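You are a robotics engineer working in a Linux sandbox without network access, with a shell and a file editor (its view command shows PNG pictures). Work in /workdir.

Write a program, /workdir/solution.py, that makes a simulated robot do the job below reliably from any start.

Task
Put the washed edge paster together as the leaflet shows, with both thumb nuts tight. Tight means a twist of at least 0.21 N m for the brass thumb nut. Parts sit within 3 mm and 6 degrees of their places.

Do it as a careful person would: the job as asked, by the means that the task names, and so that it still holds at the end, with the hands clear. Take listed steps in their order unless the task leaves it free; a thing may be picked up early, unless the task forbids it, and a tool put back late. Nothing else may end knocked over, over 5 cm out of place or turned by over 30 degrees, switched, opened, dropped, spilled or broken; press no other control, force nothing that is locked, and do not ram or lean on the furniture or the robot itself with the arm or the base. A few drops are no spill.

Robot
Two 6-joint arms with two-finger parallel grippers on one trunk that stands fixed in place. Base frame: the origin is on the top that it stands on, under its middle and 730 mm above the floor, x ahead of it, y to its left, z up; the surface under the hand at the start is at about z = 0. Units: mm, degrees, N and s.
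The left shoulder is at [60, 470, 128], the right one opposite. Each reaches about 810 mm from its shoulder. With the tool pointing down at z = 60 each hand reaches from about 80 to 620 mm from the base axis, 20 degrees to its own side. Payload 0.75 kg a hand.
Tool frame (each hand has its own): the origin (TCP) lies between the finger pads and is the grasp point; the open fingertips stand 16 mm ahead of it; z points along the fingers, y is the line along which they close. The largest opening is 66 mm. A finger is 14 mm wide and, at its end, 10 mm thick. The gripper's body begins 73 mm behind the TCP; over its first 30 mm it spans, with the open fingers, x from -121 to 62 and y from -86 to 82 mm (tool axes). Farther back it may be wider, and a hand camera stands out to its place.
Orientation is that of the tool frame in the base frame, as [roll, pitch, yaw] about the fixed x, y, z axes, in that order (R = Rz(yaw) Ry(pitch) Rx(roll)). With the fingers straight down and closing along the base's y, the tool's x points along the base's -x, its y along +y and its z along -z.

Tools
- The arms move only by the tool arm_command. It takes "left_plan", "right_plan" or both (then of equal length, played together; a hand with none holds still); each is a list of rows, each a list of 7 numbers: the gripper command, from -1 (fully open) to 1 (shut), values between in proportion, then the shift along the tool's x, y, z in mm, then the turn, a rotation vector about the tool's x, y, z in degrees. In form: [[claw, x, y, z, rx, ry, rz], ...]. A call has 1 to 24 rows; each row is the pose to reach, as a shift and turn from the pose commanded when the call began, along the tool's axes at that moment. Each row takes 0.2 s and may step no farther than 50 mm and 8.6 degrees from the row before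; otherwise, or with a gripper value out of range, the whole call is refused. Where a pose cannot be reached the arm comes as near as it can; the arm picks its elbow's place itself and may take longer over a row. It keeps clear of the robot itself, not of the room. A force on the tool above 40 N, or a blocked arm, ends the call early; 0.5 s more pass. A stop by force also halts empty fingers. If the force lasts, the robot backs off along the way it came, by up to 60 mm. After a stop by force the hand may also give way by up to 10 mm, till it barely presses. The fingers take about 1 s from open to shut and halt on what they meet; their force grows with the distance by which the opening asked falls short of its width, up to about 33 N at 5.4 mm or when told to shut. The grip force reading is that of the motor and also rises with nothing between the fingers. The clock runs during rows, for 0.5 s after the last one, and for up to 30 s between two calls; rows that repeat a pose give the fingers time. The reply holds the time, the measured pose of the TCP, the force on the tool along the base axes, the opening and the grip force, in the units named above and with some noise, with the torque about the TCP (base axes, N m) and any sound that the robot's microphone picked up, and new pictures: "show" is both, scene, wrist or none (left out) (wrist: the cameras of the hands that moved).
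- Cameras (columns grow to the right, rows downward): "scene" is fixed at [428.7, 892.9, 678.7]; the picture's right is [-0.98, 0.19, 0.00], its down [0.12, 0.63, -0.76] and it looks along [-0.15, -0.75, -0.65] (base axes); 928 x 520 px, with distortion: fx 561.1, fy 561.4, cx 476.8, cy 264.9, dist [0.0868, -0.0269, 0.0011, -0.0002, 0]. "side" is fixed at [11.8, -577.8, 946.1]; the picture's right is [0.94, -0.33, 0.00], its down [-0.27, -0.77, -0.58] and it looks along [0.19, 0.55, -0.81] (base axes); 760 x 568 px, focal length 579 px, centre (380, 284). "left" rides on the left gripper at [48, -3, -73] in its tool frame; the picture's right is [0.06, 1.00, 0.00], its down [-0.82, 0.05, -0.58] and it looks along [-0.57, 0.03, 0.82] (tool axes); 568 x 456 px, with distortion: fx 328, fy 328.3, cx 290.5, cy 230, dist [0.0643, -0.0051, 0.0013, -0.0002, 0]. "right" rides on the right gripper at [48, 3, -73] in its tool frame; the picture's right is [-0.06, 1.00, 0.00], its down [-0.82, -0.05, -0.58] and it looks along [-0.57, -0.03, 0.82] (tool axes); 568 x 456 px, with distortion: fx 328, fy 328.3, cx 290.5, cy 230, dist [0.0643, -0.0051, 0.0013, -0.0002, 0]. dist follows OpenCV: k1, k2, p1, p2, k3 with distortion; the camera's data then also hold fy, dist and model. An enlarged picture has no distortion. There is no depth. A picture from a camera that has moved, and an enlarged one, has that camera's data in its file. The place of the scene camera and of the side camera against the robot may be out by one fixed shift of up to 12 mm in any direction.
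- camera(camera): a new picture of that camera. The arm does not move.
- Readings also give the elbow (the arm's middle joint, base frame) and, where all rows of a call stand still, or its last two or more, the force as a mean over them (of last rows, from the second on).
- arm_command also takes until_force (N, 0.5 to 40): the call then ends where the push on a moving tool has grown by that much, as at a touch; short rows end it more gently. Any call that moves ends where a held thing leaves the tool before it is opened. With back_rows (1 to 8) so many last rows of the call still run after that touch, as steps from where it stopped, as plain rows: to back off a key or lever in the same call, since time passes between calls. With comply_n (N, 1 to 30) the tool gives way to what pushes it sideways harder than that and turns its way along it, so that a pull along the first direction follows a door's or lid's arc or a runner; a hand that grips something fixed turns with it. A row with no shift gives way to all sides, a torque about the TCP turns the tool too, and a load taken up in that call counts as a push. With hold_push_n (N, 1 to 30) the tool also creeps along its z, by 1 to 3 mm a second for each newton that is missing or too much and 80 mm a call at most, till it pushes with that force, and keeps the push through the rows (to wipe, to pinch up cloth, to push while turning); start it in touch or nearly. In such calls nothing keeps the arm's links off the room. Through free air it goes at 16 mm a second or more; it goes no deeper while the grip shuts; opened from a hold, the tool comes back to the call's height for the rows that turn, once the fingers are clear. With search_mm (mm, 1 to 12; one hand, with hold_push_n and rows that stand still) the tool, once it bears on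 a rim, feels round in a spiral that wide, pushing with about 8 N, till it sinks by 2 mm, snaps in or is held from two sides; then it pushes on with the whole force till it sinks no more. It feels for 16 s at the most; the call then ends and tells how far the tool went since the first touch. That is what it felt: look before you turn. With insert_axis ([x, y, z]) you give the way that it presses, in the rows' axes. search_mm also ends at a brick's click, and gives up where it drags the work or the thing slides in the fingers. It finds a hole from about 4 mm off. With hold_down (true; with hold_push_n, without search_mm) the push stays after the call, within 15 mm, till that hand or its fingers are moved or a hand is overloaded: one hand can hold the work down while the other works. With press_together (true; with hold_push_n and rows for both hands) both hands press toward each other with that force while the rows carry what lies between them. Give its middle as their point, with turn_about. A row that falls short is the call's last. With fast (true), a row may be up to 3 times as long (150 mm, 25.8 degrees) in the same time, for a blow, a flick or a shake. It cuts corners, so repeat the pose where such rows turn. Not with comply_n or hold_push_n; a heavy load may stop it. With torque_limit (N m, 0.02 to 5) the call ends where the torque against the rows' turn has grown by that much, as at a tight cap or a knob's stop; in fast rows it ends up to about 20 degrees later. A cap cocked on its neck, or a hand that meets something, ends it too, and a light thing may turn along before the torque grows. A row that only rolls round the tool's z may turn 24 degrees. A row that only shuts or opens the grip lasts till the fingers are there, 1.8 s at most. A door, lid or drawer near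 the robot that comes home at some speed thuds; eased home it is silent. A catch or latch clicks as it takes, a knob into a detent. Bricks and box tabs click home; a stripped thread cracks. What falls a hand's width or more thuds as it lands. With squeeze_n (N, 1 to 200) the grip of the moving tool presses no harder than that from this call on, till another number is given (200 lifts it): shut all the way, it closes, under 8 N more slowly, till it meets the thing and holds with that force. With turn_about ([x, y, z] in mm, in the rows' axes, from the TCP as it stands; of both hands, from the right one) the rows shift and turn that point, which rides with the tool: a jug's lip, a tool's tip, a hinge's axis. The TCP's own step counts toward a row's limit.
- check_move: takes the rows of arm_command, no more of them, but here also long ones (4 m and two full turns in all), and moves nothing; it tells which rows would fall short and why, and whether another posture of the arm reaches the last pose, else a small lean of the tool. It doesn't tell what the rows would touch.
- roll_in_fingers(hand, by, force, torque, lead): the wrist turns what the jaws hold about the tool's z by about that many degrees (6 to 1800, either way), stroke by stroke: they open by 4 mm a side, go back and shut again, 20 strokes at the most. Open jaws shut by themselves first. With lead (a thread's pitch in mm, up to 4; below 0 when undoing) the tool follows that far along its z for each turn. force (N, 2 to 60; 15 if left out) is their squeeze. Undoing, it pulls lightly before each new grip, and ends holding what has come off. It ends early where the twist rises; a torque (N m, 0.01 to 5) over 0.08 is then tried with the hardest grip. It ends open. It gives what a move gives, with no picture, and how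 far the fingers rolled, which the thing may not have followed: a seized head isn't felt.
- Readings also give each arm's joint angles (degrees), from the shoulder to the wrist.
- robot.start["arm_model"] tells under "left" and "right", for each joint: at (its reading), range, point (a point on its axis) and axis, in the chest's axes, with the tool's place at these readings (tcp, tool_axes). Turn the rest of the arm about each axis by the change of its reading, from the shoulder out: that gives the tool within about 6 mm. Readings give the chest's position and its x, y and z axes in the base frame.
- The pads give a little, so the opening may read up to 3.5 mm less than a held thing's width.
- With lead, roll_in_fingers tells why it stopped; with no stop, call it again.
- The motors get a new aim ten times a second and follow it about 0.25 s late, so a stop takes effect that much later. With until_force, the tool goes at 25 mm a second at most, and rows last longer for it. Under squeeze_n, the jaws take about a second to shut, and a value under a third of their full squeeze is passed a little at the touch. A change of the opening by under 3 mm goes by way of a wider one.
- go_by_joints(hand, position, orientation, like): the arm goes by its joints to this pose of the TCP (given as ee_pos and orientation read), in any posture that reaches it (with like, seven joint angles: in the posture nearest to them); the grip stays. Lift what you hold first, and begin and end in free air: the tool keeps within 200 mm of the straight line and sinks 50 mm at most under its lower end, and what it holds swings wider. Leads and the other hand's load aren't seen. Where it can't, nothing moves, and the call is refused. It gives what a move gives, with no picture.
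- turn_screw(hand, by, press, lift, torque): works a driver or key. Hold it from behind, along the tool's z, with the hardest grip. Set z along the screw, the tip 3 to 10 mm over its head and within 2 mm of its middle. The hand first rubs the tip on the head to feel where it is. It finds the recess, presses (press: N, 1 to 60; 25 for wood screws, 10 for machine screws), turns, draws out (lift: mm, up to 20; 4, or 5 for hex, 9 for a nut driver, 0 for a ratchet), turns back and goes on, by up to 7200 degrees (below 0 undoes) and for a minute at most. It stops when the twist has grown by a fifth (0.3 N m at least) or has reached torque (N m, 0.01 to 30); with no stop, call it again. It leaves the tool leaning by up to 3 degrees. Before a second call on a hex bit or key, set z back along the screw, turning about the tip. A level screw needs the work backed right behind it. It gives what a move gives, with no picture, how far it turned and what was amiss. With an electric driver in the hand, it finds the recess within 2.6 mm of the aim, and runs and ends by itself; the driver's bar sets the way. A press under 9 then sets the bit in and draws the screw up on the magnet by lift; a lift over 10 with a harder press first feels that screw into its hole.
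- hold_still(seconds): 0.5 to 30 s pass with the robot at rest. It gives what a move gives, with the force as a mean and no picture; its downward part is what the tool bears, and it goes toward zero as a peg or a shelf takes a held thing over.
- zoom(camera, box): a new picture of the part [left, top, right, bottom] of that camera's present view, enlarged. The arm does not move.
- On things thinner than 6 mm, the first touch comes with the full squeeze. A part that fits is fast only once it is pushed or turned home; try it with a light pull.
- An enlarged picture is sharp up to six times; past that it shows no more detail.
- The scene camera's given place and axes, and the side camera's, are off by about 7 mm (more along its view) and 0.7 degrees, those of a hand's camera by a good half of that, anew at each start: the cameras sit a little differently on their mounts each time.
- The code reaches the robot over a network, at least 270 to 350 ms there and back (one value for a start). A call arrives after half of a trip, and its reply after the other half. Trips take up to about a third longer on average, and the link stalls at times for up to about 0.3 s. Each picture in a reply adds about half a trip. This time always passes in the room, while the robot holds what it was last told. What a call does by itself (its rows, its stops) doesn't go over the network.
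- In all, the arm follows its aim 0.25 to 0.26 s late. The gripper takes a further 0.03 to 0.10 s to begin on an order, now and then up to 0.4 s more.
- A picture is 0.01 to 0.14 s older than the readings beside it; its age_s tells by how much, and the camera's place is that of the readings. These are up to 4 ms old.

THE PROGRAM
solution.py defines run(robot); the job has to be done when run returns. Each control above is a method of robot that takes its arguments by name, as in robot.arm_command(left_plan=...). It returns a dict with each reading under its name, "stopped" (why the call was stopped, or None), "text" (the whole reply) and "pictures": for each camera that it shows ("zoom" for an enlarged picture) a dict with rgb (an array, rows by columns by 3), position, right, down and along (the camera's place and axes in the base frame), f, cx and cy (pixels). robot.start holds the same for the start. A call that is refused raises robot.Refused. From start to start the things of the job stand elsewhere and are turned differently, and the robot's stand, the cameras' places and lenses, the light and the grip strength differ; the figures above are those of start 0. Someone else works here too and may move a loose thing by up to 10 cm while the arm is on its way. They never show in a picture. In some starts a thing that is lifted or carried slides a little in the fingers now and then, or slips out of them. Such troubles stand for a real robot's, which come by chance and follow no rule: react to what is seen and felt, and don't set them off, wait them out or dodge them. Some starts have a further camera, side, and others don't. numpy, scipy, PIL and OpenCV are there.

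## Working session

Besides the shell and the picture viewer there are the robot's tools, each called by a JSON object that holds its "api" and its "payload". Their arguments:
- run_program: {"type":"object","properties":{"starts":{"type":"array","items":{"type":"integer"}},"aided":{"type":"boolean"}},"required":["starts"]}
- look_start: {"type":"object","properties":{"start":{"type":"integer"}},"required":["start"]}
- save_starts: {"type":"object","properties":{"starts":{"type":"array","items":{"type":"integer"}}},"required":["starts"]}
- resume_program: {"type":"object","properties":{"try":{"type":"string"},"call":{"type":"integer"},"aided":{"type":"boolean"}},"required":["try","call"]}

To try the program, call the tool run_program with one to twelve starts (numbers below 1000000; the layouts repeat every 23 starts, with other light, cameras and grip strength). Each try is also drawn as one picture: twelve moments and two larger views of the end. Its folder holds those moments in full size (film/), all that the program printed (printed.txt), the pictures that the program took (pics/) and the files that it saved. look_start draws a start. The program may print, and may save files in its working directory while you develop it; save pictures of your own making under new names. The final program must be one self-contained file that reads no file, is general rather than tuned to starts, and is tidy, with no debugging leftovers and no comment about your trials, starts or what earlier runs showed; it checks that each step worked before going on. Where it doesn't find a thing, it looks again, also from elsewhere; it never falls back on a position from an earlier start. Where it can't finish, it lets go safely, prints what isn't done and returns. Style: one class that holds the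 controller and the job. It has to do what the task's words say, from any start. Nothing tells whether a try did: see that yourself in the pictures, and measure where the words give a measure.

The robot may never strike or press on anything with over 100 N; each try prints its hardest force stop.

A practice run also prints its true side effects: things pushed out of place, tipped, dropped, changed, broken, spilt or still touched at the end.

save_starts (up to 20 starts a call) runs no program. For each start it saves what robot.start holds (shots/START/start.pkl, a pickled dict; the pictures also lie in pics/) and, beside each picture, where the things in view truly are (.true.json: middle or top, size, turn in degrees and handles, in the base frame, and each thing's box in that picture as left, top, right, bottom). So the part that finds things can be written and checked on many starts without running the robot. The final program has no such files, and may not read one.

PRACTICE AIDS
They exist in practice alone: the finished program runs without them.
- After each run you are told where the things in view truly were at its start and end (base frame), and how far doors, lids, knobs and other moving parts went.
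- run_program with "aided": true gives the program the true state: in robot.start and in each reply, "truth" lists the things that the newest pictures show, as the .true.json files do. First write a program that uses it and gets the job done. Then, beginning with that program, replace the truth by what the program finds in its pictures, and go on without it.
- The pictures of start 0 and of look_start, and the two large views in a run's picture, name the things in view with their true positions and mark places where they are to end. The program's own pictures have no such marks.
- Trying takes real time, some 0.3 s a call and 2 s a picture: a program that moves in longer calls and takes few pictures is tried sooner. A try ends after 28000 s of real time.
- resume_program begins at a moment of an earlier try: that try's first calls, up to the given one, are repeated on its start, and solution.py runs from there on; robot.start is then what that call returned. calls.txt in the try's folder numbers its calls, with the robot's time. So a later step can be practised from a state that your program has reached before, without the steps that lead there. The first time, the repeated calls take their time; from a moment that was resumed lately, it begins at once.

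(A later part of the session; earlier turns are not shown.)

```bash
cd /workdir; cat src/e_plan.py | head -c 29000
```

```text
# ---------------------------------------------------------------- planning

WIDE_OPEN, NUT_OPENING = 66, 42
CRUISE_HEIGHT, PUSH = 140.0, 60.0


def raised(pose, height):
    return shift(z=height) @ pose


def lowest_point(shape, pose):
    return (shape.corners @ pose[2, :3]).min() + pose[2, 3]


def highest_point(shape, pose):
    return (shape.corners @ pose[2, :3]).max() + pose[2, 3]


def gap_to(obstacles, shape, pose, far=30.0):
    return min([gap_between(shape, pose, *obstacle, far) for obstacle in obstacles], default=far)


def own_gap(arm, joints, shape, pose):
    """The gap between a shape that this arm carries and its own upper arm."""
    return gap_between(shape, pose, UPPER_ARM, link_poses(arm.shoulder, joints + arm.zeros)[1])


def ways_to_hold(kind, pose):
    """The grasps that come from above and keep off the table: their indices, their twins' and the tool's poses."""
    tools = pose @ kind.twins[:, None] @ kind.grasps
    tilts = np.degrees(np.arccos(np.clip(-tools[..., 2, 2], -1, 1)))
    twins, grasps = np.nonzero((tilts < 67) & (np.abs(tools[..., 2, 1]) < 0.45))
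    tools = tools[twins, grasps]
    floor = np.array([lowest_point(hand_shape(approach_opening(kind, grasp)), tool)
                      for grasp, tool in zip(grasps, tools)])
    costs = (tilts[twins, grasps] / 30) ** 2 + (tools[:, 2, 1] / 0.2) ** 2 + np.exp(-floor / 1.0) + (
        0.5 * kind.costs[grasps])
    keep = floor > 0.3
    return Record(grasps=grasps[keep], twins=twins[keep], tools=tools[keep], costs=costs[keep],
                  tilts=tilts[twins, grasps][keep])


def approach_opening(kind, grasp):
    return int(np.clip(kind.widths[grasp] + 14, 26, WIDE_OPEN))


def release_opening(kind, grasp):
    return int(max(kind.widths[grasp] + 5, 18))


def reach_costs(arm, tools, stroke):
    """The strain of holding the tool there and of lifting it straight up by stroke."""
    return (strain(arm, joints_for(arm, tools)) + strain(arm, joints_for(arm, shift(z=stroke) @ tools))) / 2


def room_cost(arm, tool, opening, obstacles, least):
    """A cost for coming down on this tool pose near the obstacles; infinite where the gap falls under least."""
    hand, gap = hand_shape(opening), 30.0
    for height in (0, 12, 30, 60, 100):
        joints = lean_into_reach(arm, raised(tool, height))
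        if joints is None:
            return np.inf
        pose = tool_at(arm, joints)
        gap = min(gap, gap_to(obstacles, hand, pose, 15.0), own_gap(arm, joints, hand, pose) - 15)
        if gap < least:
            return np.inf
    return 1.5 * np.exp(-(gap - least) / 3)


def toward_body(arm, tool, opening):
    """The level way to the robot's own body if the hand comes down close to that here, else None."""
    for shape, pose, near in ((PEDESTAL, arm.shoulder, 44), (MAST, np.eye(4), 20)):
        if any(gap_between(hand_shape(opening), raised(tool, height), shape, pose, near) < near for height in (0, 40, 80)):
            return unit((pose - tool)[:3, 3] * (1, 1, 0))
    return None


def clear_of_body(arm, tool, opening):
    return toward_body(arm, tool, opening) is None


def make_stop(arm, kind, pose, obstacles, permits=clear_of_body, shunned=(), stroke=10.0, seat=False):
    """A place where an arm may take or leave a part, with the cost of each way to hold it there.

    permits tells whether the robot allows a pose of the tool; shunned are poses of the tool that brought trouble."""
    ways = ways_to_hold(kind, pose)
    bounds = ways.costs + reach_costs(arm, ways.tools, stroke) + seat * (ways.tilts / 30) ** 4
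    for tool in shunned:
        apart = inv(tool) @ ways.tools
        bounds += 2.5 * (np.linalg.norm(apart[:, :3, 3], axis=1) < 15) * (np.trace(apart, axis1=1, axis2=2) > 3.75)
    return Record(arm=arm, kind=kind, pose=pose, obstacles=obstacles, permits=permits, seat=seat, ways=ways,
                  bounds=bounds, known={})


def best_way(stop, grasp):
    """The least cost of this grasp at the stop, and the pose of the part (one of its twins) that goes with it."""
    if grasp not in stop.known:
        kind, best = stop.kind, (np.inf, None)
        opening = (release_opening if stop.seat else approach_opening)(kind, grasp)
        rows = np.flatnonzero(stop.ways.grasps == grasp)
        if gap_between(hand_shape(release_opening(kind, grasp)), kind.grasps[grasp], kind.shape, np.eye(4)) > 0.8:
            for row in rows[np.argsort(stop.bounds[rows])]:
                if stop.bounds[row] >= best[0]:
                    break
                cost = stop.bounds[row] + room_cost(stop.arm, stop.ways.tools[row], opening, stop.obstacles,
                                                    0.7 if stop.seat else 2.0)
                if cost < best[0] and stop.permits(stop.arm, stop.ways.tools[row], opening):
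                    best = cost, stop.pose @ kind.twins[stop.ways.twins[row]]
        stop.known[grasp] = best
    return stop.known[grasp]


def least_bounds(stop):
    bounds = np.full(len(stop.kind.grasps), np.inf)
    np.minimum.at(bounds, stop.ways.grasps, stop.bounds)
    return bounds


def best_move(source, target):
    """The best grasp to take a part from one stop to another with the same arm, or None."""
    bounds, best = least_bounds(source) + least_bounds(target), None
    for grasp in np.argsort(bounds):
        if bounds[grasp] >= (best.cost if best else np.inf):
            break
        take_cost, take = best_way(source, grasp)
        leave_cost, leave = best_way(target, grasp) if take is not None else (np.inf, None)
        if take_cost + leave_cost < (best.cost if best else np.inf):
            best = Record(arm=source.arm, grasp=grasp, take=take, leave=leave, cost=take_cost + leave_cost,
                          source=source, target=target)
    return best


def grasp_costs(stop):
    return np.array([best_way(stop, grasp)[0] if np.isfinite(bound) else np.inf
                     for grasp, bound in enumerate(least_bounds(stop))])


def least_cost(stop, most):
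    bounds = least_bounds(stop)
    for grasp in np.argsort(bounds):
        if bounds[grasp] < most:
            most = min(most, best_way(stop, grasp)[0])
    return most


def free_spots(kind, obstacles):
    """Places on the table between the arms where the part may be put down."""
    spots = np.array([(x, y, 0.0) for x in range(70, 520, 30) for y in range(-330, 331, 30)])
    room = np.full(len(spots), 60.0)
    for shape, pose in obstacles:
        for height in (3, 20):
            room = np.minimum(room, -depth_inside(shape, carry(inv(pose), spots + height * Z)))
    return spots[room > min(np.sort(kind.shape.high - kind.shape.low)[1] / 2 + 15, 50)]


def righting_rests(kind, pose):
    """The ways to lie on the table, one move from this pose, that are the fewest further moves from upright."""
    holds = [set(ways_to_hold(kind, rest).grasps) for rest in kind.rests]
    here, level = set(ways_to_hold(kind, pose).grasps), [0]
    for _ in kind.rests:
        near = [kind.rests[k] for k in level if len(holds[k] & here) > 1]
        if near:
            return near
        level = [k for k, hold in enumerate(holds) if any(len(hold & holds[j]) > 1 for j in level)]
    return []


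def relay_moves(sources, targets, obstacles, rests):
    """The first move of the best way by a stop on the table, for a change of hand or of the side that is up.

    Without targets, the best move to any stop with one of these rests."""
    kind = sources[0].kind
    first, last = ([grasp_costs(stop) for stop in stops] for stops in (sources, targets))
    spots, options = free_spots(kind, obstacles), []
    places = np.array([shift(*spot) @ turn(Z, yaw) for spot in spots for yaw in range(0, 360, 20)])
    for rest in rests:
        rest = shift(*-carry(rest, kind.centre) * (1, 1, 0)) @ rest
        ways = ways_to_hold(kind, rest)
        totals = np.full((2, len(places)), np.inf)
        for total, stops, costs in zip(totals, (sources, targets), (first, last)):
            for stop, cost in zip(stops, costs):
                there = cost[ways.grasps] + ways.costs
                rows = [row for row in np.argsort(there)[:40] if np.isfinite(there[row])]
                if rows:
                    reach = reach_costs(stop.arm, places[:, None] @ ways.tools[rows], 10.0)
                    np.minimum(total, (there[rows] + reach).min(axis=1), out=total)
        bounds = (totals.sum(axis=0) if targets else totals[0]) + carry(rest, kind.centre)[2] / 40
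        options += [(bounds[i], places[i] @ rest) for i in np.argsort(bounds)[:600] if np.isfinite(bounds[i])]
    best, tried = None, 0
    for bound, pose in sorted(options, key=lambda option: option[0]):
        if best and (bound >= best.cost or tried > 12):
            break
        gap = gap_to(obstacles, kind.shape, pose)
        if gap < 14:
            continue
        tried += 1
        stops = [make_stop(source.arm, kind, pose, obstacles) for source in sources]
        there = cheapest(best_move(source, stop) for source, stop in zip(sources, stops))
        onward = there
        if there and targets:
            onward = cheapest(best_move(stop, target) for stop, target in zip(stops, targets))
        if onward:
            there.cost += onward.cost + 2 * np.exp(-(gap - 14) / 6)
            best = cheapest([best, there])
    return best


def stop_anywhere(arm, kind, rest):
    """A stop that stands for any free place where the part lies this way."""
    ways = ways_to_hold(kind, rest)
    return Record(arm=arm, kind=kind, ways=ways, bounds=ways.costs,
                  known={grasp: (ways.costs[ways.grasps == grasp].min(), rest) for grasp in ways.grasps})


def righting_move(sources, obstacles):
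    """A move that lays a part nearer to upright on a free place, or else to where that can be done next; or None."""
    kind, pose = sources[0].kind, sources[0].pose
    rests = righting_rests(kind, pose)
    return relay_moves(sources, [], obstacles, rests) or cheapest(
        relay_moves(sources, [stop_anywhere(source.arm, kind, rest) for source in sources], obstacles,
                    [laid_down(kind, pose)]) for rest in rests)


def cheapest(moves):
    return min((move for move in moves if move), key=lambda move: move.cost, default=None)


def laid_down(kind, pose):
    """The way to lie on the table that is turned least from this pose, with the centre over the origin."""
    rests = (np.array(kind.rests)[:, None] @ kind.twins).reshape(-1, 4, 4)
    rest = rests[np.argmax(rests[:, 2, :3] @ pose[2, :3])]
    rest = turn(Z, yaw_of(pose @ inv(rest))) @ rest
    return shift(*-carry(rest, kind.centre) * (1, 1, 0)) @ rest


def resting_place(arm, obstacles):
    """A free place, near the hand, where the load can be put down as it is held."""
    kind, in_hand = arm.load.kind, arm.load.in_hand
    held, opening = tool_at(arm, arm.reading) @ in_hand, release_opening(kind, arm.load.grasp)
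    rests = [laid_down(kind, pose) for pose in (held, arm.load.origin)]
    poses = np.array([shift(*spot) @ turn(Z, yaw) @ rest
                      for spot in free_spots(kind, obstacles) for yaw in range(0, 360, 30) for rest in rests])
    tools = poses @ inv(in_hand)
    costs = reach_costs(arm, tools, 30.0) + np.linalg.norm(poses[:, :2, 3] - held[:2, 3], axis=1) / 200 + 2 * tools[:, 2, 2]
    for least in (30, 14):
        for k in np.argsort(costs)[:np.isfinite(costs).sum()]:
            if (gap_to(obstacles, kind.shape, poses[k]) >= least and clear_of_body(arm, tools[k], opening)
                    and np.isfinite(room_cost(arm, tools[k], opening, obstacles, least / 5))):
                return poses[k]
    raise RuntimeError(f"there is no place to put the {kind.name} down")


def push_prospect(arms, kind, pose, way, obstacles):
    """A cost for pushing a part this way, on and on, until a hand can take it well."""
    cost, least = np.inf, min(gap_to(obstacles, kind.shape, pose), 5) - 1
    for length in np.arange(1, 13) * PUSH / 3:
        there = shift(*way * length) @ pose
        if gap_to(obstacles, kind.shape, there) < least:
            break
        if length % PUSH == 0:
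            grasp = min(least_cost(make_stop(arm, kind, there, obstacles), 12.0) for arm in arms)
            cost = min(cost, grasp + length / PUSH + np.linalg.norm(there[:2, 3] - (250, 0)) / 200)
    return cost


def plan_push(arms, kind, pose, obstacles, permits):
    """The best way to slide a part toward a hand's reach with shut fingers, from behind it or pressing on its top.

    Gives an arm, where its tool starts, the stroke, and by how many mm it presses down."""
    hand, centre, foot, options = hand_shape(0), carry(pose, kind.centre), max(lowest_point(kind.shape, pose), 0), []
    attitudes = [turn(Z, bearing) @ turn(Y, slant) @ turn(Z, roll) @ DOWN for slant in (0, 25, 45)
                 for bearing in range(0, 360 if slant else 1, 30) for roll in range(0, 360, 30)]
    attitudes = np.array([raised(tool, -lowest_point(hand, tool)) for tool in attitudes])
    attitudes[:, :2, 3] = -FINGERTIP * attitudes[:, :2, 2]
    outline, top = carry(pose, kind.shape.wire) - centre, highest_point(kind.shape, pose)
    for way in circle(1.0, 16) @ np.eye(2, 3):
        if kind.round_about is X and abs(way @ pose[:3, 0]) < 0.9:
            continue
        span, stroke = outline[np.abs(outline @ np.cross(Z, way)) < 14] @ way, way * (PUSH + 8)
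        prospect = push_prospect(arms, kind, pose, way, obstacles)
        for along, height, press, cost in ((span.min() - 16, foot + 2.5, 0, 0), (0, top, 4.5, 4),
                                           (span.max() - 7, top, 4.5, 6)):
            starts = shift(*(centre + along * way)[:2], height) @ attitudes
            for arm in arms:
                costs = reach_costs(arm, starts, 10.0) + reach_costs(arm, shift(*stroke) @ starts, 10.0)
                costs += prospect + cost + (3 + 2 * press) * (1 + starts[:, 2, 2])
                options += [Record(arm=arm, start=starts[k], stroke=stroke, press=press, cost=costs[k])
                            for k in np.flatnonzero(np.isfinite(costs))]
    for push in sorted(options, key=lambda option: option.cost):
        if push.press:
            for _ in range(5):
                push.start = raised(push.start, -gap_between(hand, push.start, kind.shape, pose))
        elif not np.isfinite(room_cost(push.arm, push.start, 0, [(kind.shape, pose)], 3.0)):
            continue
        tools = [shift(*push.stroke * share) @ push.start for share in (0, 0.5, 1)]
        if (lowest_point(hand, push.start) > push.press + 2
                and all(np.isfinite(room_cost(push.arm, tool, 0, obstacles, 3.0)) for tool in tools)
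                and all(permits(push.arm, tool, 0) for tool in tools)):
            return push
    return None


def between(start, end, step=6.0):
    count = int(np.abs(end - start).max() / step) + 1
    return [start + (end - start) * (k + 1) / count for k in range(count)]


def paced(arm, path, pace):
    """The path cut into rows of at most pace mm and 7.5 degrees. It starts, ends and nears the table gently."""
    tools = np.array([tool_pose(arm.drawn_shoulder, joints) for joints in path])
    steps = np.array([to_step(inv(a) @ b) for a, b in zip(tools, tools[1:])])
    pace = np.where((tools[1:, 2, 3] < 170) & (np.diff(tools[:, 2, 3]) < -3), min(pace, 14.0), pace)
    lengths = np.maximum(np.linalg.norm(steps[:, :3], axis=1) / pace, np.linalg.norm(steps[:, 3:], axis=1) / 7.5)
    lengths[0] = max(lengths[0], 0.5)
    along = np.r_[0, np.cumsum(lengths + 1e-6)]
    speeds = np.ones(int(along[-1]) + (3 if along[-1] > 3 else 1))
    if along[-1] > 3:
        speeds[[0, 1, -2, -1]] = 0.3, 0.7, 0.7, 0.3
    marks = np.cumsum(speeds) * along[-1] / speeds.sum()
    return np.transpose([np.interp(marks, along, column) for column in path.T])


def carried_shapes(arm, joints):
    tool = tool_at(arm, joints)
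    shapes = [(hand_shape(round(arm.opening)), tool)]
    return shapes + [(arm.load.kind.shape, tool @ arm.load.in_hand)] if arm.load else shapes


def underside(arm, joints):
    return min(lowest_point(*carried) for carried in carried_shapes(arm, joints))


def climb(arm, joints, height):
    """A path straight up from these joints until the hand and its load are all above this height."""
    path, tool = [joints], tool_at(arm, joints)
    for rise in np.arange(10.0, 400.0, 10.0):
        if underside(arm, path[-1]) >= height:
            break
        higher = lean_into_reach(arm, raised(tool, rise))
        if higher is None:
            break
        path.append(higher)
    return path


def path_gap(arm, path, obstacles):
    return min(min(gap_to(obstacles, *carried), own_gap(arm, joints, *carried), underside(arm, joints) - 90)
               for joints in path for carried in carried_shapes(arm, joints))


def find_route(arm, goal, obstacles):
    """A path of joint angles to the goal: up, across above everything on the table, and down."""
    routes = []
    for height, tuck in ((0, 0), (CRUISE_HEIGHT, 0), (180, 0), (180, 0.4), (230, 0.8)):
        up, down = climb(arm, arm.reading, height), climb(arm, goal, height)[::-1]
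        corners = [up[-1]] + [end + tuck * (TUCKED - end) * (0, 1, 1, 1, 1, 0) for end in (up[-1], down[0])] + [down[0]]
        across = [joints for start, end in zip(corners, corners[1:]) if np.any(start != end)
                  for joints in between(start, end)]
        gap = path_gap(arm, [up[-1]] + across, obstacles)
        routes.append((gap, up[1:] + across + down[1:]))
        if gap >= (16 if height else 28):
            return routes[-1][1]
    gap, route = max(routes, key=lambda option: option[0])
    if gap < 4:
        raise RuntimeError(f"the {arm.hand} hand finds no free way")
    return route


TUCKED = np.array([0.0, -20.0, 100.0, 0.0, 90.0, 0.0])


def looking_postures(arm, targets, distances, slants):
    """All postures on a grid that put a target in the free, upper middle of the hand's picture, and their tools."""
    tools = np.array([turn(Z, bearing) @ turn(Y, slant) @ shift(z=distance) @ DOWN @ turn(Z, roll) @ turn(X, -14)
                      for distance, slant in itertools.product(distances, slants)
                      for bearing in range(0, 360 if slant else 1, 30) for roll in range(0, 360, 30)]) @ inv(arm.mount)
    tools = np.concatenate([shift(*target) @ tools for target in targets])
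    joints = joints_for(arm, tools)
    keep = (strain(arm, joints) < 0.9) & (joints[:, 2] > 38) & (tools[:, 2, 2] < -0.5) & (tools[:, 2, 3] > 175)
    return joints[keep], tools[keep]


def first_free(arm, postures, obstacles):
    """The first of these postures in which the open hand is well clear of everything, or None."""
    hand, obstacles = hand_shape(WIDE_OPEN), obstacles + [(BACK_OF_TABLE, np.eye(4))]
    for joints in postures:
        tool = tool_at(arm, joints)
        if gap_to(obstacles, hand, tool) > 25 and own_gap(arm, joints, hand, tool) > 25:
            return joints
    return None


def sight(arm, cameras, places):
    """How well, from 0 to 1, the hand's camera shows each place from each of these poses."""
    fingers = cv2.dilate(outline_mask(arm.lens, finger_shape(WIDE_OPEN), inv(arm.mount)), np.ones((31, 31)))
    seen = np.float32((places - cameras[:, None, :3, 3]) @ cameras[:, :3, :3])
    pixels = project(arm.lens, seen)
    return (in_picture(arm.lens, pixels, 15) & (sample(fingers, pixels) == 0)) * np.minimum(
        460 / np.linalg.norm(seen, axis=2), 1) ** 4


def next_view(arm, places, wanted, distance, obstacles):
    """The posture that shows most of what is still wanted at the places, or None if little is to be gained."""
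    rng = np.random.default_rng(0)
    places, wanted = places[wanted > 0.2], wanted[wanted > 0.2]
    if not len(places):
        return None
    postures, tools = looking_postures(arm, rng.permutation(places)[:25], (distance,), (0, 22))
    if not len(postures):
        return None
    gain = np.minimum(sight(arm, tools @ arm.mount, places), wanted).sum(axis=1)
    merit = gain / (1 + strain(arm, postures) / 2 + np.abs(postures - arm.reading).max(axis=1) / 400)
    return first_free(arm, [postures[k] for k in np.argsort(-merit)[:200] if gain[k] > 4], obstacles)


TABLE = np.array([(x, y, 15.0) for x in range(0, 601, 30) for y in range(-630, 631, 30)])
```

```bash
cd /workdir; head -c 29500 src/g_job.py
```

```text
# ---------------------------------------------------------------- the robot and its job

class EdgePasterJob:
    def __init__(self, robot):
        self.robot = robot
        self.troubles = (RuntimeError, robot.Refused)
        self.arms = [make_arm(hand, robot.start) for hand in ("left", "right")]
        self.frame = None
        self.things = []
        self.shunned = []
        self.mirages = []
        self.lost_at = {}
        self.frame_in_doubt = False

    # ------------------------------------------------------------ moving

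    def note(self, reply):
        for arm in self.arms:
            arm.reading = read_joints(reply, arm.hand, arm.drawn_shoulder)
            arm.opening = max(reply[arm.hand + "_opening"], 0.0)
        return reply

    def resume(self, arm, reply):
        """After a call that moved the arm by itself, take its aim to be where it stands."""
        sag = gravity_sag(arm.reading)
        measured = "commanded pose is now the measured one" in reply["text"]
        arm.intent, arm.aim = arm.reading, arm.reading - (0 if measured else sag)
        arm.leaning, arm.adrift = np.sign(sag) * measured, True

    def anchor(self, arm):
        """Rows tell only changes of the aim. In free air, tell the arm the aim itself, and bend a straight elbow."""
        bend = (40 - arm.reading[2]) / (TUCKED[2] - arm.reading[2]) if arm.reading[2] < LOWEST[2] else 0.0
        joints = np.clip(arm.reading + bend * (TUCKED - arm.reading) * (0, 1, 1, 0, 1, 0), LOWEST, HIGHEST)
        aim = joints - gravity_sag(joints)
        tool = tool_pose(arm.drawn_shoulder, aim)
        try:
            self.note(self.robot.go_by_joints(
                hand=arm.hand, position=tool[:3, 3].tolist(), like=np.insert(aim * JOINT_SIGNS[arm.hand], 2, 0).tolist(),
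                orientation=Rotation.from_matrix(tool[:3, :3]).as_euler("xyz", degrees=True).tolist()))
        except self.robot.Refused as refusal:
            print(refusal)
            return
        arm.aim, arm.leaning, arm.adrift = aim, np.zeros(6), False

    def play(self, arm, rows, **limit):
        """Play rows. Being stopped is a trouble unless a limit asked for it, and so is falling short."""
        reply = self.note(self.robot.arm_command(**{arm.hand + "_plan": rows}, show="none", **limit))
        short = "out of reach" in reply["text"]
        if reply["stopped"] or short:
            self.resume(arm, reply)
        if short or (reply["stopped"] and not limit):
            raise RuntimeError(f"the {arm.hand} hand was held up: {reply['stopped'] or 'out of reach'}")
        return reply

    def permits(self, arm, tool, opening):
        """Whether the robot lets the hand come down to this pose. It is asked where that is near its own body."""
        inward = toward_body(arm, tool, opening)
        if inward is None:
            return True
        goal = lean_into_reach(arm, shift(*4 * inward) @ tool)
        if goal is None:
            return False
        for other in self.arms:
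            self.park(other)
        down = climb(arm, goal, CRUISE_HEIGHT)[::2][:10][::-1]
        back, claw = inv(tool_pose(arm.drawn_shoulder, arm.aim)), 1 - 2 * opening / WIDE_OPEN
        rows = [[claw] + to_step(back @ tool_pose(arm.drawn_shoulder, joints - gravity_sag(joints))).tolist()
                for joints in [*np.linspace(arm.reading, down[0], 14)[1:-1], *down]]
        return "fall short" not in self.robot.check_move(**{arm.hand + "_plan": rows})["text"]

    def send(self, arm, aims):
        """Play these joint aims, one a row."""
        for first in range(0, len(aims), 22):
            back, batch = inv(tool_pose(arm.drawn_shoulder, arm.aim)), aims[first:first + 22]
            self.play(arm, [[arm.claw] + to_step(back @ tool_pose(arm.drawn_shoulder, aim)).tolist() for aim in batch])
            arm.aim = batch[-1]

    def follow(self, arm, path, pace=30.0, touching=False):
        """Lead the joints along a path, at most pace mm a row, aiming past it by their sag and friction.

        In free air the path starts from the readings. In touch it starts from what was last intended, so that
        the arm keeps pressing."""
        start = farthest = arm.intent if touching else arm.reading
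        lead, aims = arm.aim + gravity_sag(start) - start, [arm.aim]
        trust = np.where(np.abs(path[-1] - start) > JOINT_PLAY, 0.0 if touching else 0.6, 0.0)
        for joints in path:
            ahead = joints - farthest
            turns = (np.abs(ahead) > JOINT_PLAY) & (ahead * arm.leaning <= 0)
            arm.leaning = np.where(turns, np.sign(ahead), arm.leaning)
            farthest = np.where(ahead * arm.leaning > 0, joints, farthest)
            slack = np.where(turns, 1.0, trust) * (arm.leaning * friction_lag(joints) - lead)
            if len(aims) == 1 and np.any(turns):
                aims.append(arm.aim + 0.8 * slack)
            lead, trust = lead + slack, 0.0
            aims.append(joints - gravity_sag(joints) + lead)
        arm.intent = path[-1]
        self.send(arm, paced(arm, np.array(aims), pace))

    def relax(self, arm):
        """Stop pressing, so that the hand does not spring away when it lets go."""
        self.send(arm, paced(arm, np.array([arm.aim, arm.reading - gravity_sag(arm.reading)]), 8.0))
        arm.intent, arm.leaning = arm.reading, np.zeros(6)

    def glide(self, arm, tool, pace=12.0, touching=False):
        """Move the tool in a straight line."""
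        start = tool_at(arm, arm.intent if touching else arm.reading)
        step = to_step(inv(start) @ tool)
        count = int(max(np.linalg.norm(step[:3]) / 8, np.linalg.norm(step[3:]) / 6)) + 1
        path = [lean_into_reach(arm, start @ from_step(step * (k + 1) / count)) for k in range(count)]
        if any(joints is None for joints in path):
            raise RuntimeError(f"the {arm.hand} hand cannot reach there")
        self.follow(arm, path, pace, touching)

    def ease(self, arm, tool, point=FINGERTIP * Z):
        """Make a last small correction."""
        goal = fine_step(arm, tool, point)
        if goal is None:
            raise RuntimeError(f"the {arm.hand} hand cannot reach there")
        self.follow(arm, [goal], 6.0)

    def travel(self, arm, goal):
        if goal is None:
            raise RuntimeError(f"the {arm.hand} hand cannot reach there")
        if arm.adrift and underside(arm, arm.reading) > 130:
            self.anchor(arm)
        self.follow(arm, find_route(arm, goal, self.obstacles(arm.load)))

    def set_jaws(self, arm, opening):
        arm.claw = float(np.clip(1 - 2 * opening / WIDE_OPEN, -1, 1))
        self.note(self.robot.arm_command(**{arm.hand + "_plan": [[arm.claw] + [0] * 6]}, show="none"))

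    def open_wide(self, arm):
        if not arm.load and (arm.claw > -1 or arm.opening < WIDE_OPEN - 2):
            self.rise(arm)
            self.set_jaws(arm, WIDE_OPEN)

    def rise(self, arm):
        """Go straight up, above everything on the table."""
        path = climb(arm, arm.reading, CRUISE_HEIGHT)[1:]
        if path:
            self.follow(arm, path, 12.0)

    def park(self, arm):
        if np.abs(arm.reading - TUCKED).max() > 5:
            self.travel(arm, TUCKED)

    def take_turn(self, arm):
        for other in self.arms:
            if other is not arm:
                self.park(other)

    def obstacles(self, *but):
        things = [(thing.kind.shape, thing.pose) for thing in self.things if not any(thing is other for other in but)]
        if not self.known(LEAFLET):
            things.append((BACK_OF_TABLE, np.eye(4)))
        return things + [(MAST, np.eye(4))] + [(PEDESTAL, arm.shoulder) for arm in self.arms]

    # ------------------------------------------------------------ looking

    def known(self, kind):
        return [thing for thing in self.things if thing.kind is kind]

    def loose(self):
        return [thing for thing in self.things if not thing.seat and len(thing.kind.grasps)]

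    def screens(self, *but):
        return [(shape, pose, 0.7) for shape, pose in self.obstacles(*but) if shape is not BACK_OF_TABLE]

    def look(self, arm):
        view = make_view(self.robot.camera(camera=arm.hand)["pictures"][arm.hand])
        joints = solve_joints(arm.drawn_shoulder, view.pose @ inv(arm.drawn_mount))
        shot = place_shot(Record(view=view, arm=arm, joints=joints, opening=round(arm.opening)))
        if arm.load:
            arm.load.pose = shot.tool @ arm.load.in_hand
        return shot

    def look_around(self, arm, places, shots, need, distance):
        """Add pictures, one at a time, until the places have been seen that well."""
        for _ in range(6):
            wanted = np.full(len(places), need)
            for shot in shots:
                shown = sight(shot.arm, shot.camera[None], places)[0]
                for thing in self.known(FRAME) + self.known(LEAFLET):
                    back = inv(thing.pose)
                    shown *= ~hidden_by(thing.kind.shape, carry(back, shot.camera[:3, 3]), carry(back, places + 5 * Z))
                wanted -= shown
            goal = next_view(arm, places, wanted, distance, self.obstacles())
            if goal is None:
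                return
            self.take_turn(arm)
            self.open_wide(arm)
            self.travel(arm, goal)
            shots.append(self.look(arm))
            yield shots[-1]

    def look_over(self, places, shots, need, distance):
        """Let each arm look at the places on its side."""
        for arm in sorted(self.arms, key=lambda arm: -np.abs(arm.reading - TUCKED).max()):
            reach = np.linalg.norm(places[:, :2] - arm.shoulder[:2, 3], axis=1)
            own = (places[:, 1] * np.sign(arm.shoulder[1, 3]) >= 0) & (reach > 120) & (reach < 680)
            if own.any():
                list(self.look_around(arm, places[own], shots, need, distance))

    def fit(self, shot, thing, spread, guess=None):
        return fit_shape([(shot.view, shot.camera, [shot.fingers] + self.screens(thing))], thing.kind.shape,
                         thing.pose if guess is None else guess, spread)

    def refit(self, shot, thing, narrow, wide, guess=None):
        """Fit a thing that has most likely stayed within the narrow spread, but may have slipped within the wide."""
        stayed = self.fit(shot, thing, narrow, guess)
        slipped = self.fit(shot, thing, wide, guess)
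        return slipped if slipped.support > stayed.support + 0.12 else stayed

    def find_frame(self, arm, shots):
        """Look around until a picture shows the frame, and take its rough pose from that."""
        middle = TABLE[np.linalg.norm(TABLE[:, :2] - (290, 0), axis=1) < 230]
        for shot in self.look_around(arm, middle, [], 2.0, 410):
            shots.append(shot)
            guesses = [proposal.pose @ half for proposal in propose([shot], FRAME, FRAME.rests, [])[:2]
                       for half in HALF_TURNS]
            fits = [fit_shape([(shot.view, shot.camera, [shot.fingers])], FRAME.shape, guess,
                              spread_of((5, 5, 12), 3.0)) for guess in guesses]
            best = max(fits, key=lambda fit: fit.support, default=None)
            print("frame:", [round(fit.support, 2) for fit in fits])
            if best and best.support > 0.58 and best.count > 200:
                ray = best.pose[:3, 3] - shot.camera[:3, 3]
                return shift(*best.pose[:3, 3] - ray * best.pose[2, 3] / ray[2]) @ turn(Z, yaw_of(best.pose))
        return None

    def circle_frame(self, arm):
        """Pictures of the frame from six postures that differ as much as may be."""
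        self.take_turn(arm)
        self.open_wide(arm)
        postures = looking_postures(arm, [self.frame.pose[:3, 3] + 30 * Z], (290, 340), (0, 15, 32))[0]
        chosen, apart, shots = [], 1000 - strain(arm, postures), []
        for _ in range(6):
            joints = first_free(arm, postures[np.argsort(-apart)], self.obstacles())
            if joints is None:
                raise RuntimeError(f"the {arm.hand} hand cannot get a look at the frame")
            chosen.append(joints)
            apart = np.minimum(apart, np.linalg.norm((postures - joints) * (1, 1, 1, 1, 1, 0.3), axis=1))
        while chosen:
            self.travel(arm, chosen.pop(int(np.argmin([np.abs(goal - arm.reading).max() for goal in chosen]))))
            shots.append(self.look(arm))
        return shots

    def calibrate(self, arm, shots, sightings):
        """Learn how the camera sits on the hand from the fingertips, and how the arm truly stands from the frame."""
        arm.mount = find_mount([shot.view for shot in shots], arm.drawn_mount)
        before = len(sightings)
        self.frame.pose, covariance = fit_errors(self.arms, sightings, self.frame.pose)
        for shot in shots:
            effects = error_effects(self.arms, arm, shot.joints, self.frame.pose)
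            spread = root_of(effects @ covariance @ effects.T + np.diag([2] * 3 + [0.2] * 3))
            fit = self.fit(place_shot(shot), self.frame, spread)
            print(f"{arm.hand} calibration: {fit.support:.2f}", to_step(inv(self.frame.pose) @ fit.pose).round(1))
            if fit.support > 0.5:
                sightings.append((arm, shot.joints, inv(shot.camera) @ fit.pose, fit.covariance))
                self.frame.pose, covariance = fit_errors(self.arms, sightings, self.frame.pose)
        print(f"{arm.hand} errors {np.linalg.norm(arm.errors):.1f}", self.frame.pose[:2, 3], yaw_of(self.frame.pose))
        return len(sightings) - before >= 4 and np.linalg.norm(arm.errors) < 8

    def survey(self):
        """Find the frame, calibrate both arms on it, and find everything else."""
        for first in self.arms * 2:
            shots, sightings, self.things = [], [], []
            pose = self.find_frame(first, shots)
            if pose is None:
                continue
            self.frame = make_thing(FRAME, pose)
            self.things.append(self.frame)
            for arm in sorted(self.arms, key=lambda arm: arm is not first):
                shots += self.circle_frame(arm)
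                if not self.calibrate(arm, shots[-6:], sightings):
                    break
            else:
                shots = [place_shot(shot) for shot in shots]
                for need in (1.0, 2.0, 3.0):
                    self.look_over(TABLE, shots, need, 410)
                    if self.take_stock(shots, STOCK, int(need > 1)):
                        break
                return True
            for arm in self.arms:
                with_errors(arm, 0 * arm.errors)
        raise RuntimeError("the frame was not found")

    def take_stock(self, shots, stock, effort):
        """Find in the pictures what is missing of the stock. Tells whether all of it is known now."""
        for kind, count in stock:
            while len(self.known(kind)) < count:
                fit = find_kind(shots, kind, self.screens(), self.mirages, max(effort, kind is NUT))
                fit = fit or (effort and self.unmask(shots, kind))
                if not fit:
                    break
                self.things.append(make_thing(kind, fit.pose, len(stock) == 1))
        return all(len(self.known(kind)) >= count for kind, count in stock)

    def unmask(self, shots, kind):
        """The fit of a thing that was taken for something else, which is then forgotten; or None."""
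        others = [thing for thing in self.loose() if thing.kind is not kind]
        screens = self.screens(*others)
        fit = find_kind(shots, kind, screens, self.mirages, 1)
        rivals = [other for other in others if fit and gap_between(other.kind.shape, other.pose, kind.shape, fit.pose) < -4]
        if not rivals or any(confirm(shots, rival.kind, rival.pose, screens).quality > fit.quality - 0.03 for rival in rivals):
            return None
        for rival in rivals:
            self.forget(rival)
        return fit

    def forget(self, thing):
        self.things = [other for other in self.things if other is not thing]
        self.lost_at[thing.kind.name] = thing.pose[:2, 3]

    def search(self, kind):
        """Look for what is missing of a kind, in ever wider circles round where it was last known to be."""
        shots, stock = [], [entry for entry in STOCK if entry[0] is kind]
        distances = np.linalg.norm(TABLE[:, :2] - self.lost_at.get(kind.name, (250, 0)), axis=1)
        for radius, need, distance in ((130, 1.5, 300), (280, 1.5, 380), (0, 0, 0), (2000, 1.0, 410), (2000, 2.5, 340)):
            if radius:
                self.look_over(TABLE[distances < radius], shots, need, distance)
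            else:
                shots += self.circle_frame(self.arms[int(self.frame.pose[1, 3] < 0)])
            if shots and self.take_stock(shots, stock, 2):
                return

    def find_moved_frame(self):
        """Look from above for the frame, which is not where it was."""
        parts, shots = [thing for thing in self.things if thing.seat], []
        for need in (1.5, 3.0):
            self.look_over(TABLE[np.linalg.norm(TABLE[:, :2] - self.frame.pose[:2, 3], axis=1) < 200], shots, need, 380)
            others = self.screens(self.frame, *parts)
            fits = []
            for pose in [self.frame.pose] + [proposal.pose for proposal in propose(shots, FRAME, FRAME.rests, others)[:3]]:
                mounted = [(part.kind.shape, pose @ inv(self.frame.pose) @ part.pose, 2.0) for part in parts]
                fits.append(confirm(shots, FRAME, pose, others + mounted))
            best = max(fits, key=lambda fit: fit.quality)
            print("  frame again:", [round(fit.quality, 2) for fit in fits], to_step(inv(self.frame.pose) @ best.pose).round(1))
            if best.quality > 0.55:
                self.move_frame(flattened(best.pose))
                return
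        raise RuntimeError("the frame was not found again")

    def move_frame(self, pose):
        change, self.frame.pose = pose @ inv(self.frame.pose), pose
        for thing in self.things:
            if thing.seat:
                thing.pose = change @ thing.pose

    def refit_frame(self, shot):
        """Update the frame's pose, and that of the parts in it, from a close picture."""
        flat = flattened(self.frame.pose)
        fit = self.refit(shot, self.frame, spread_of(0.5, (0.1, 0.1, 0.2)), spread_of((5, 5, 0.7), (0.2, 0.2, 2.5)), flat)
        print(f"  frame: {fit.support:.2f} of {fit.count}", to_step(inv(flat) @ fit.pose).round(1))
        if fit.count < 40:
            return
        if fit.support < 0.42:
            self.frame_in_doubt = True
            raise RuntimeError("the frame is not where it was")
        self.move_frame(fit.pose)

    def refit_loose(self, shot, thing):
        """Update the pose of a part that lies about where it is thought to."""
        degrees = min(6, 300 / thing.kind.shape.radius)
        fit = self.refit(shot, thing, resting_spread(thing.kind, thing.pose, 4, degrees, 2),
                         spread_of(6, degrees, shift(*thing.kind.centre)))
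        print(f"  {thing.kind.name}: {fit.support:.2f} of {fit.count}", to_step(inv(thing.pose) @ fit.pose).round(1))
        if fit.support < 0.45:
            return False
        thing.pose = fit.pose
        return True

    def refit_load(self, shot, arm):
        """Update how the part sits between the fingers. Tells whether it was seen there, and has not swung round."""
        thing = arm.load
        if not self.holds(arm, thing):
            raise RuntimeError(f"the {thing.kind.name} has left the fingers")
        pads = inv(thing.in_hand) @ shift(PAD_MIDDLE, 0, FINGERTIP - 4)
        wide = spread_of((5, 0.5, 4), (1, 10, 1), pads)
        fit = self.refit(shot, thing, spread_of((1.0, 0.4, 0.5), (0.5, 2.0, 0.5), pads), wide)
        if fit.support < 0.5:
            swung = max((self.fit(shot, thing, wide, thing.pose @ pads @ turn(Y, angle) @ inv(pads))
                         for angle in (-90, -70, -50, -30, 30, 50, 70, 90)), key=lambda fit: fit.support)
            fit = swung if swung.support > max(fit.support + 0.15, 0.5) else fit
        print(f"  held {thing.kind.name}: {fit.support:.2f} of {fit.count}",
              to_step(inv(shot.tool) @ fit.pose @ inv(thing.in_hand)).round(1), arm.opening)
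        if fit.support < 0.3:
            return False
        swing = np.linalg.norm(to_step(inv(thing.pose) @ fit.pose)[3:])
        thing.pose, thing.in_hand = fit.pose, inv(shot.tool) @ fit.pose
        return swing < 40

    def check_load(self, shot, arm):
        if not self.refit_load(shot, arm):
            raise RuntimeError(f"the {arm.load.kind.name} is not in the fingers as it should be")

    # ------------------------------------------------------------ handling parts

    def seat_stops(self, thing, seat, entry):
        kind, obstacles = thing.kind, self.obstacles(thing)
        place, stroke = self.frame.pose @ shift(*seat), entry - seat[2] + 6
        return [make_stop(arm, kind, place, obstacles, self.permits, self.shunned, stroke, True) for arm in self.arms]

    def plan_move(self, things, seats, entry):
        """Pair the loose parts with the free seats. Gives a part, its seat and the next move that brings it nearer."""
        pairs = {}
        for i, thing in enumerate(things):
            sources = [make_stop(arm, thing.kind, thing.pose, self.obstacles(thing), self.permits, self.shunned)
                       for arm in self.arms]
            for j, seat in enumerate(seats):
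                targets = self.seat_stops(thing, seat, entry)
                move = cheapest(best_move(source, target) for source, target in zip(sources, targets))
                pairs[i, j] = Record(thing=thing, seat=seat, sources=sources, targets=targets, move=move,
                                     cost=min(move.cost, 12.0) if move else 12.0)
        pair = pairs[min(pairs, key=lambda key: 1.01 * pairs[key].cost + sum(
            other.cost for (i, j), other in pairs.items() if i != key[0] and j != key[1]))]
        kind, obstacles, move = pair.thing.kind, self.obstacles(pair.thing), pair.move
        if pair.cost > 5:
            relay = relay_moves(pair.sources, pair.targets, obstacles, kind.rests)
            if relay and (move is None or relay.cost + 3 < move.cost):
                move = relay
        move = move or righting_move(pair.sources, obstacles)
        if move:
            print(f"{kind.name}: {move.arm.hand} hand, cost {move.cost:.1f}, to the {'frame' if move.target.seat else 'table'}")
        return pair.thing, pair.seat, move

    def push_free(self, thing):
        """Push a part that no hand can take a little way across the table."""
        push = plan_push(self.arms, thing.kind, thing.pose, self.obstacles(thing), self.permits)
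        if push is None:
            raise RuntimeError(f"no hand can get at the {thing.kind.name}")
        arm = push.arm
        self.take_turn(arm)
        self.rise(arm)
        self.set_jaws(arm, 2)
        self.travel(arm, lean_into_reach(arm, raised(push.start, 40)))
        self.come_down(arm, raised(push.start, push.press / 2))
        for share in (0.0, 0.5, 1.0):
            self.glide(arm, shift(*share * push.stroke - push.press * Z) @ push.start, 5.0, push.press > 0)
        self.relax(arm)
        self.glide(arm, shift(*0.9 * push.stroke + 10 * Z) @ push.start, 6.0)
        thing.pose = shift(*push.stroke) @ thing.pose
        self.rise(arm)

    def holds(self, arm, thing):
        return -4.5 < arm.opening - thing.kind.widths[thing.grasp] < 2.5

    def come_down(self, arm, tool):
        """Lower the hand to this pose from not far above it, and stop if it meets something on the way."""
        for height in (max(tool_at(arm, arm.reading)[2, 3] - tool[2, 3] - 12, 12), 12, 6, 2):
            if height < 12 or tool_at(arm, arm.reading)[2, 3] > tool[2, 3] + height + 3:
                self.glide(arm, raised(tool, height))
            if np.linalg.norm((tool_at(arm, arm.reading) - raised(tool, height))[:3, 3]) > 5 + height / 3:
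                raise RuntimeError(f"something is in the way of the {arm.hand} hand")
        self.ease(arm, raised(tool, 0.4))

    def grip(self, arm, thing, opening):
        """Come down on a part from just above it, and shut the fingers on it."""
        grasp = thing.kind.grasps[thing.grasp]
        tool = thing.pose @ grasp
        self.set_jaws(arm, opening)
        self.come_down(arm, tool)
        print("  at the part", to_step(inv(tool) @ tool_at(arm, arm.reading)).round(1))
        self.set_jaws(arm, 0)
        print(f"  closed to {arm.opening:.1f} on {thing.kind.widths[thing.grasp]}")
        if not self.holds(arm, thing):
            self.set_jaws(arm, opening)
            raise RuntimeError(f"the fingers missed the {thing.kind.name}")
        miss = to_step(inv(tool_at(arm, arm.reading)) @ tool) * (1, 0, 1, 0, 1, 0)
        thing.in_hand, arm.load = from_step(miss) @ inv(grasp), thing

    def look_closely(self, arm, thing):
        """Hold the open hand as near over a part as there is room, and update its pose and its neighbours'."""
        kind, hand, obstacles = thing.kind, hand_shape(WIDE_OPEN), self.obstacles(thing)
        tool = thing.pose @ kind.grasps[thing.grasp]
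        least = highest_point(kind.shape, thing.pose) + 25 - lowest_point(hand, tool)
        rise = max([least] + [height + 10 for height in least + np.arange(0, 90, 10)
                              if gap_to(obstacles, hand, raised(tool, height)) < 6])
        self.take_turn(arm)
        self.open_wide(arm)
        self.travel(arm, lean_into_reach(arm, raised(tool, rise)))
        shot = self.look(arm)
        if not self.refit_loose(shot, thing):
            self.mirages.append(thing)
            raise RuntimeError(f"the {kind.name} is not where it was")
        for other in self.loose() + self.known(CRADLE):
            if other is not thing and gap_between(hand, tool, other.kind.shape, other.pose) < 10:
                self.refit_loose(shot, other)
        return shot

    def pick(self, thing, move):
        """Take a part up, unless a close look shows that the plan does not hold. Tells whether it did."""
        arm, kind, opening = move.arm, thing.kind, approach_opening(thing.kind, move.grasp)
        thing.pose, thing.grasp = move.take, move.grasp
        try:
            shot = self.look_closely(arm, thing)
            if kind is TROUGH and abs(thing.pose[2, 2]) > 0.95 and looks_hollow(shot, thing.pose) != (thing.pose[2, 2] > 0):
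                thing.pose = thing.pose @ shift(z=kind.shape.high[2]) @ turn(X, 180)
                return False
            if not np.isfinite(room_cost(arm, thing.pose @ kind.grasps[move.grasp], opening, self.obstacles(thing), 0.0)):
                self.shunned.append(move.take @ kind.grasps[move.grasp])
                return False
            self.grip(arm, thing, opening)
        except self.troubles:
            self.shunned.append(move.take @ kind.grasps[move.grasp])
            self.forget(thing)
            raise
        thing.origin = thing.pose
        self.bring_load(arm, raised(thing.pose, 22), 8.0)
        self.check_load(self.look(arm), arm)
        return True

    def load_miss(self, arm, pose):
        """The step, in base axes, from the pose that the load should have to the one that it has."""
        held = tool_at(arm, arm.reading) @ arm.load.in_hand
        return np.r_[held[:3, 3] - pose[:3, 3], to_step(held @ inv(pose))[3:]]

    def bring_load(self, arm, pose, pace=6.0, touching=False):
        self.glide(arm, pose @ inv(arm.load.in_hand), pace, touching)
        print(f"    z {pose[2, 3]:.1f} miss", self.load_miss(arm, pose).round(1))

    def let_go(self, arm):
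        thing = arm.load
        thing.pose = tool_at(arm, arm.reading) @ thing.in_hand
        self.relax(arm)
        self.set_jaws(arm, release_opening(thing.kind, thing.grasp))
        arm.load = None
        rise = highest_point(thing.kind.shape, thing.pose) + 8 - underside(arm, arm.reading)
        self.glide(arm, raised(tool_at(arm, arm.reading), rise), 6.0)

    def put_down(self, arm, pose):
        thing = arm.load
        self.travel(arm, lean_into_reach(arm, raised(pose, 30) @ inv(thing.in_hand)))
        as_planned = self.refit_load(self.look(arm), arm)
        if not as_planned:
            pose = raised(thing.pose, -lowest_point(thing.kind.shape, thing.pose))
        for height in (16, 8, 3, -1.5):
            self.bring_load(arm, raised(pose, height))
            if self.load_miss(arm, raised(pose, height))[2] > 6.5:
                break
        self.let_go(arm)
        thing.pose, thing.seat, thing.sought = shift(*(thing.pose - pose)[:2, 3]) @ pose, None, False
        if height > 0 or not as_planned:
            self.forget(thing)

    def load_effects(self, arm):
        return tool_effects(arm.shoulder, arm.reading + arm.zeros, arm.load.in_hand[:3, 3])

    def line_up(self, arm, pose):
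        """Hold the load just so far over a pose, and so far aside, that the shoulder alone will bring it there."""
        effects = self.load_effects(arm)
        arc = effects[:3, 1] / effects[2, 1]
        self.bring_load(arm, shift(*5 * arc) @ pose)
        for tries in range(5):
            miss = self.load_miss(arm, pose)
            print("    lining up", (miss[:3] - arc * miss[2] * (1, 1, 0)).round(1), miss[3:].round(1))
            if np.linalg.norm(miss[:2] - arc[:2] * miss[2]) < 0.45 + 0.05 * tries and 0.8 < miss[2] < 5.5:
      
```

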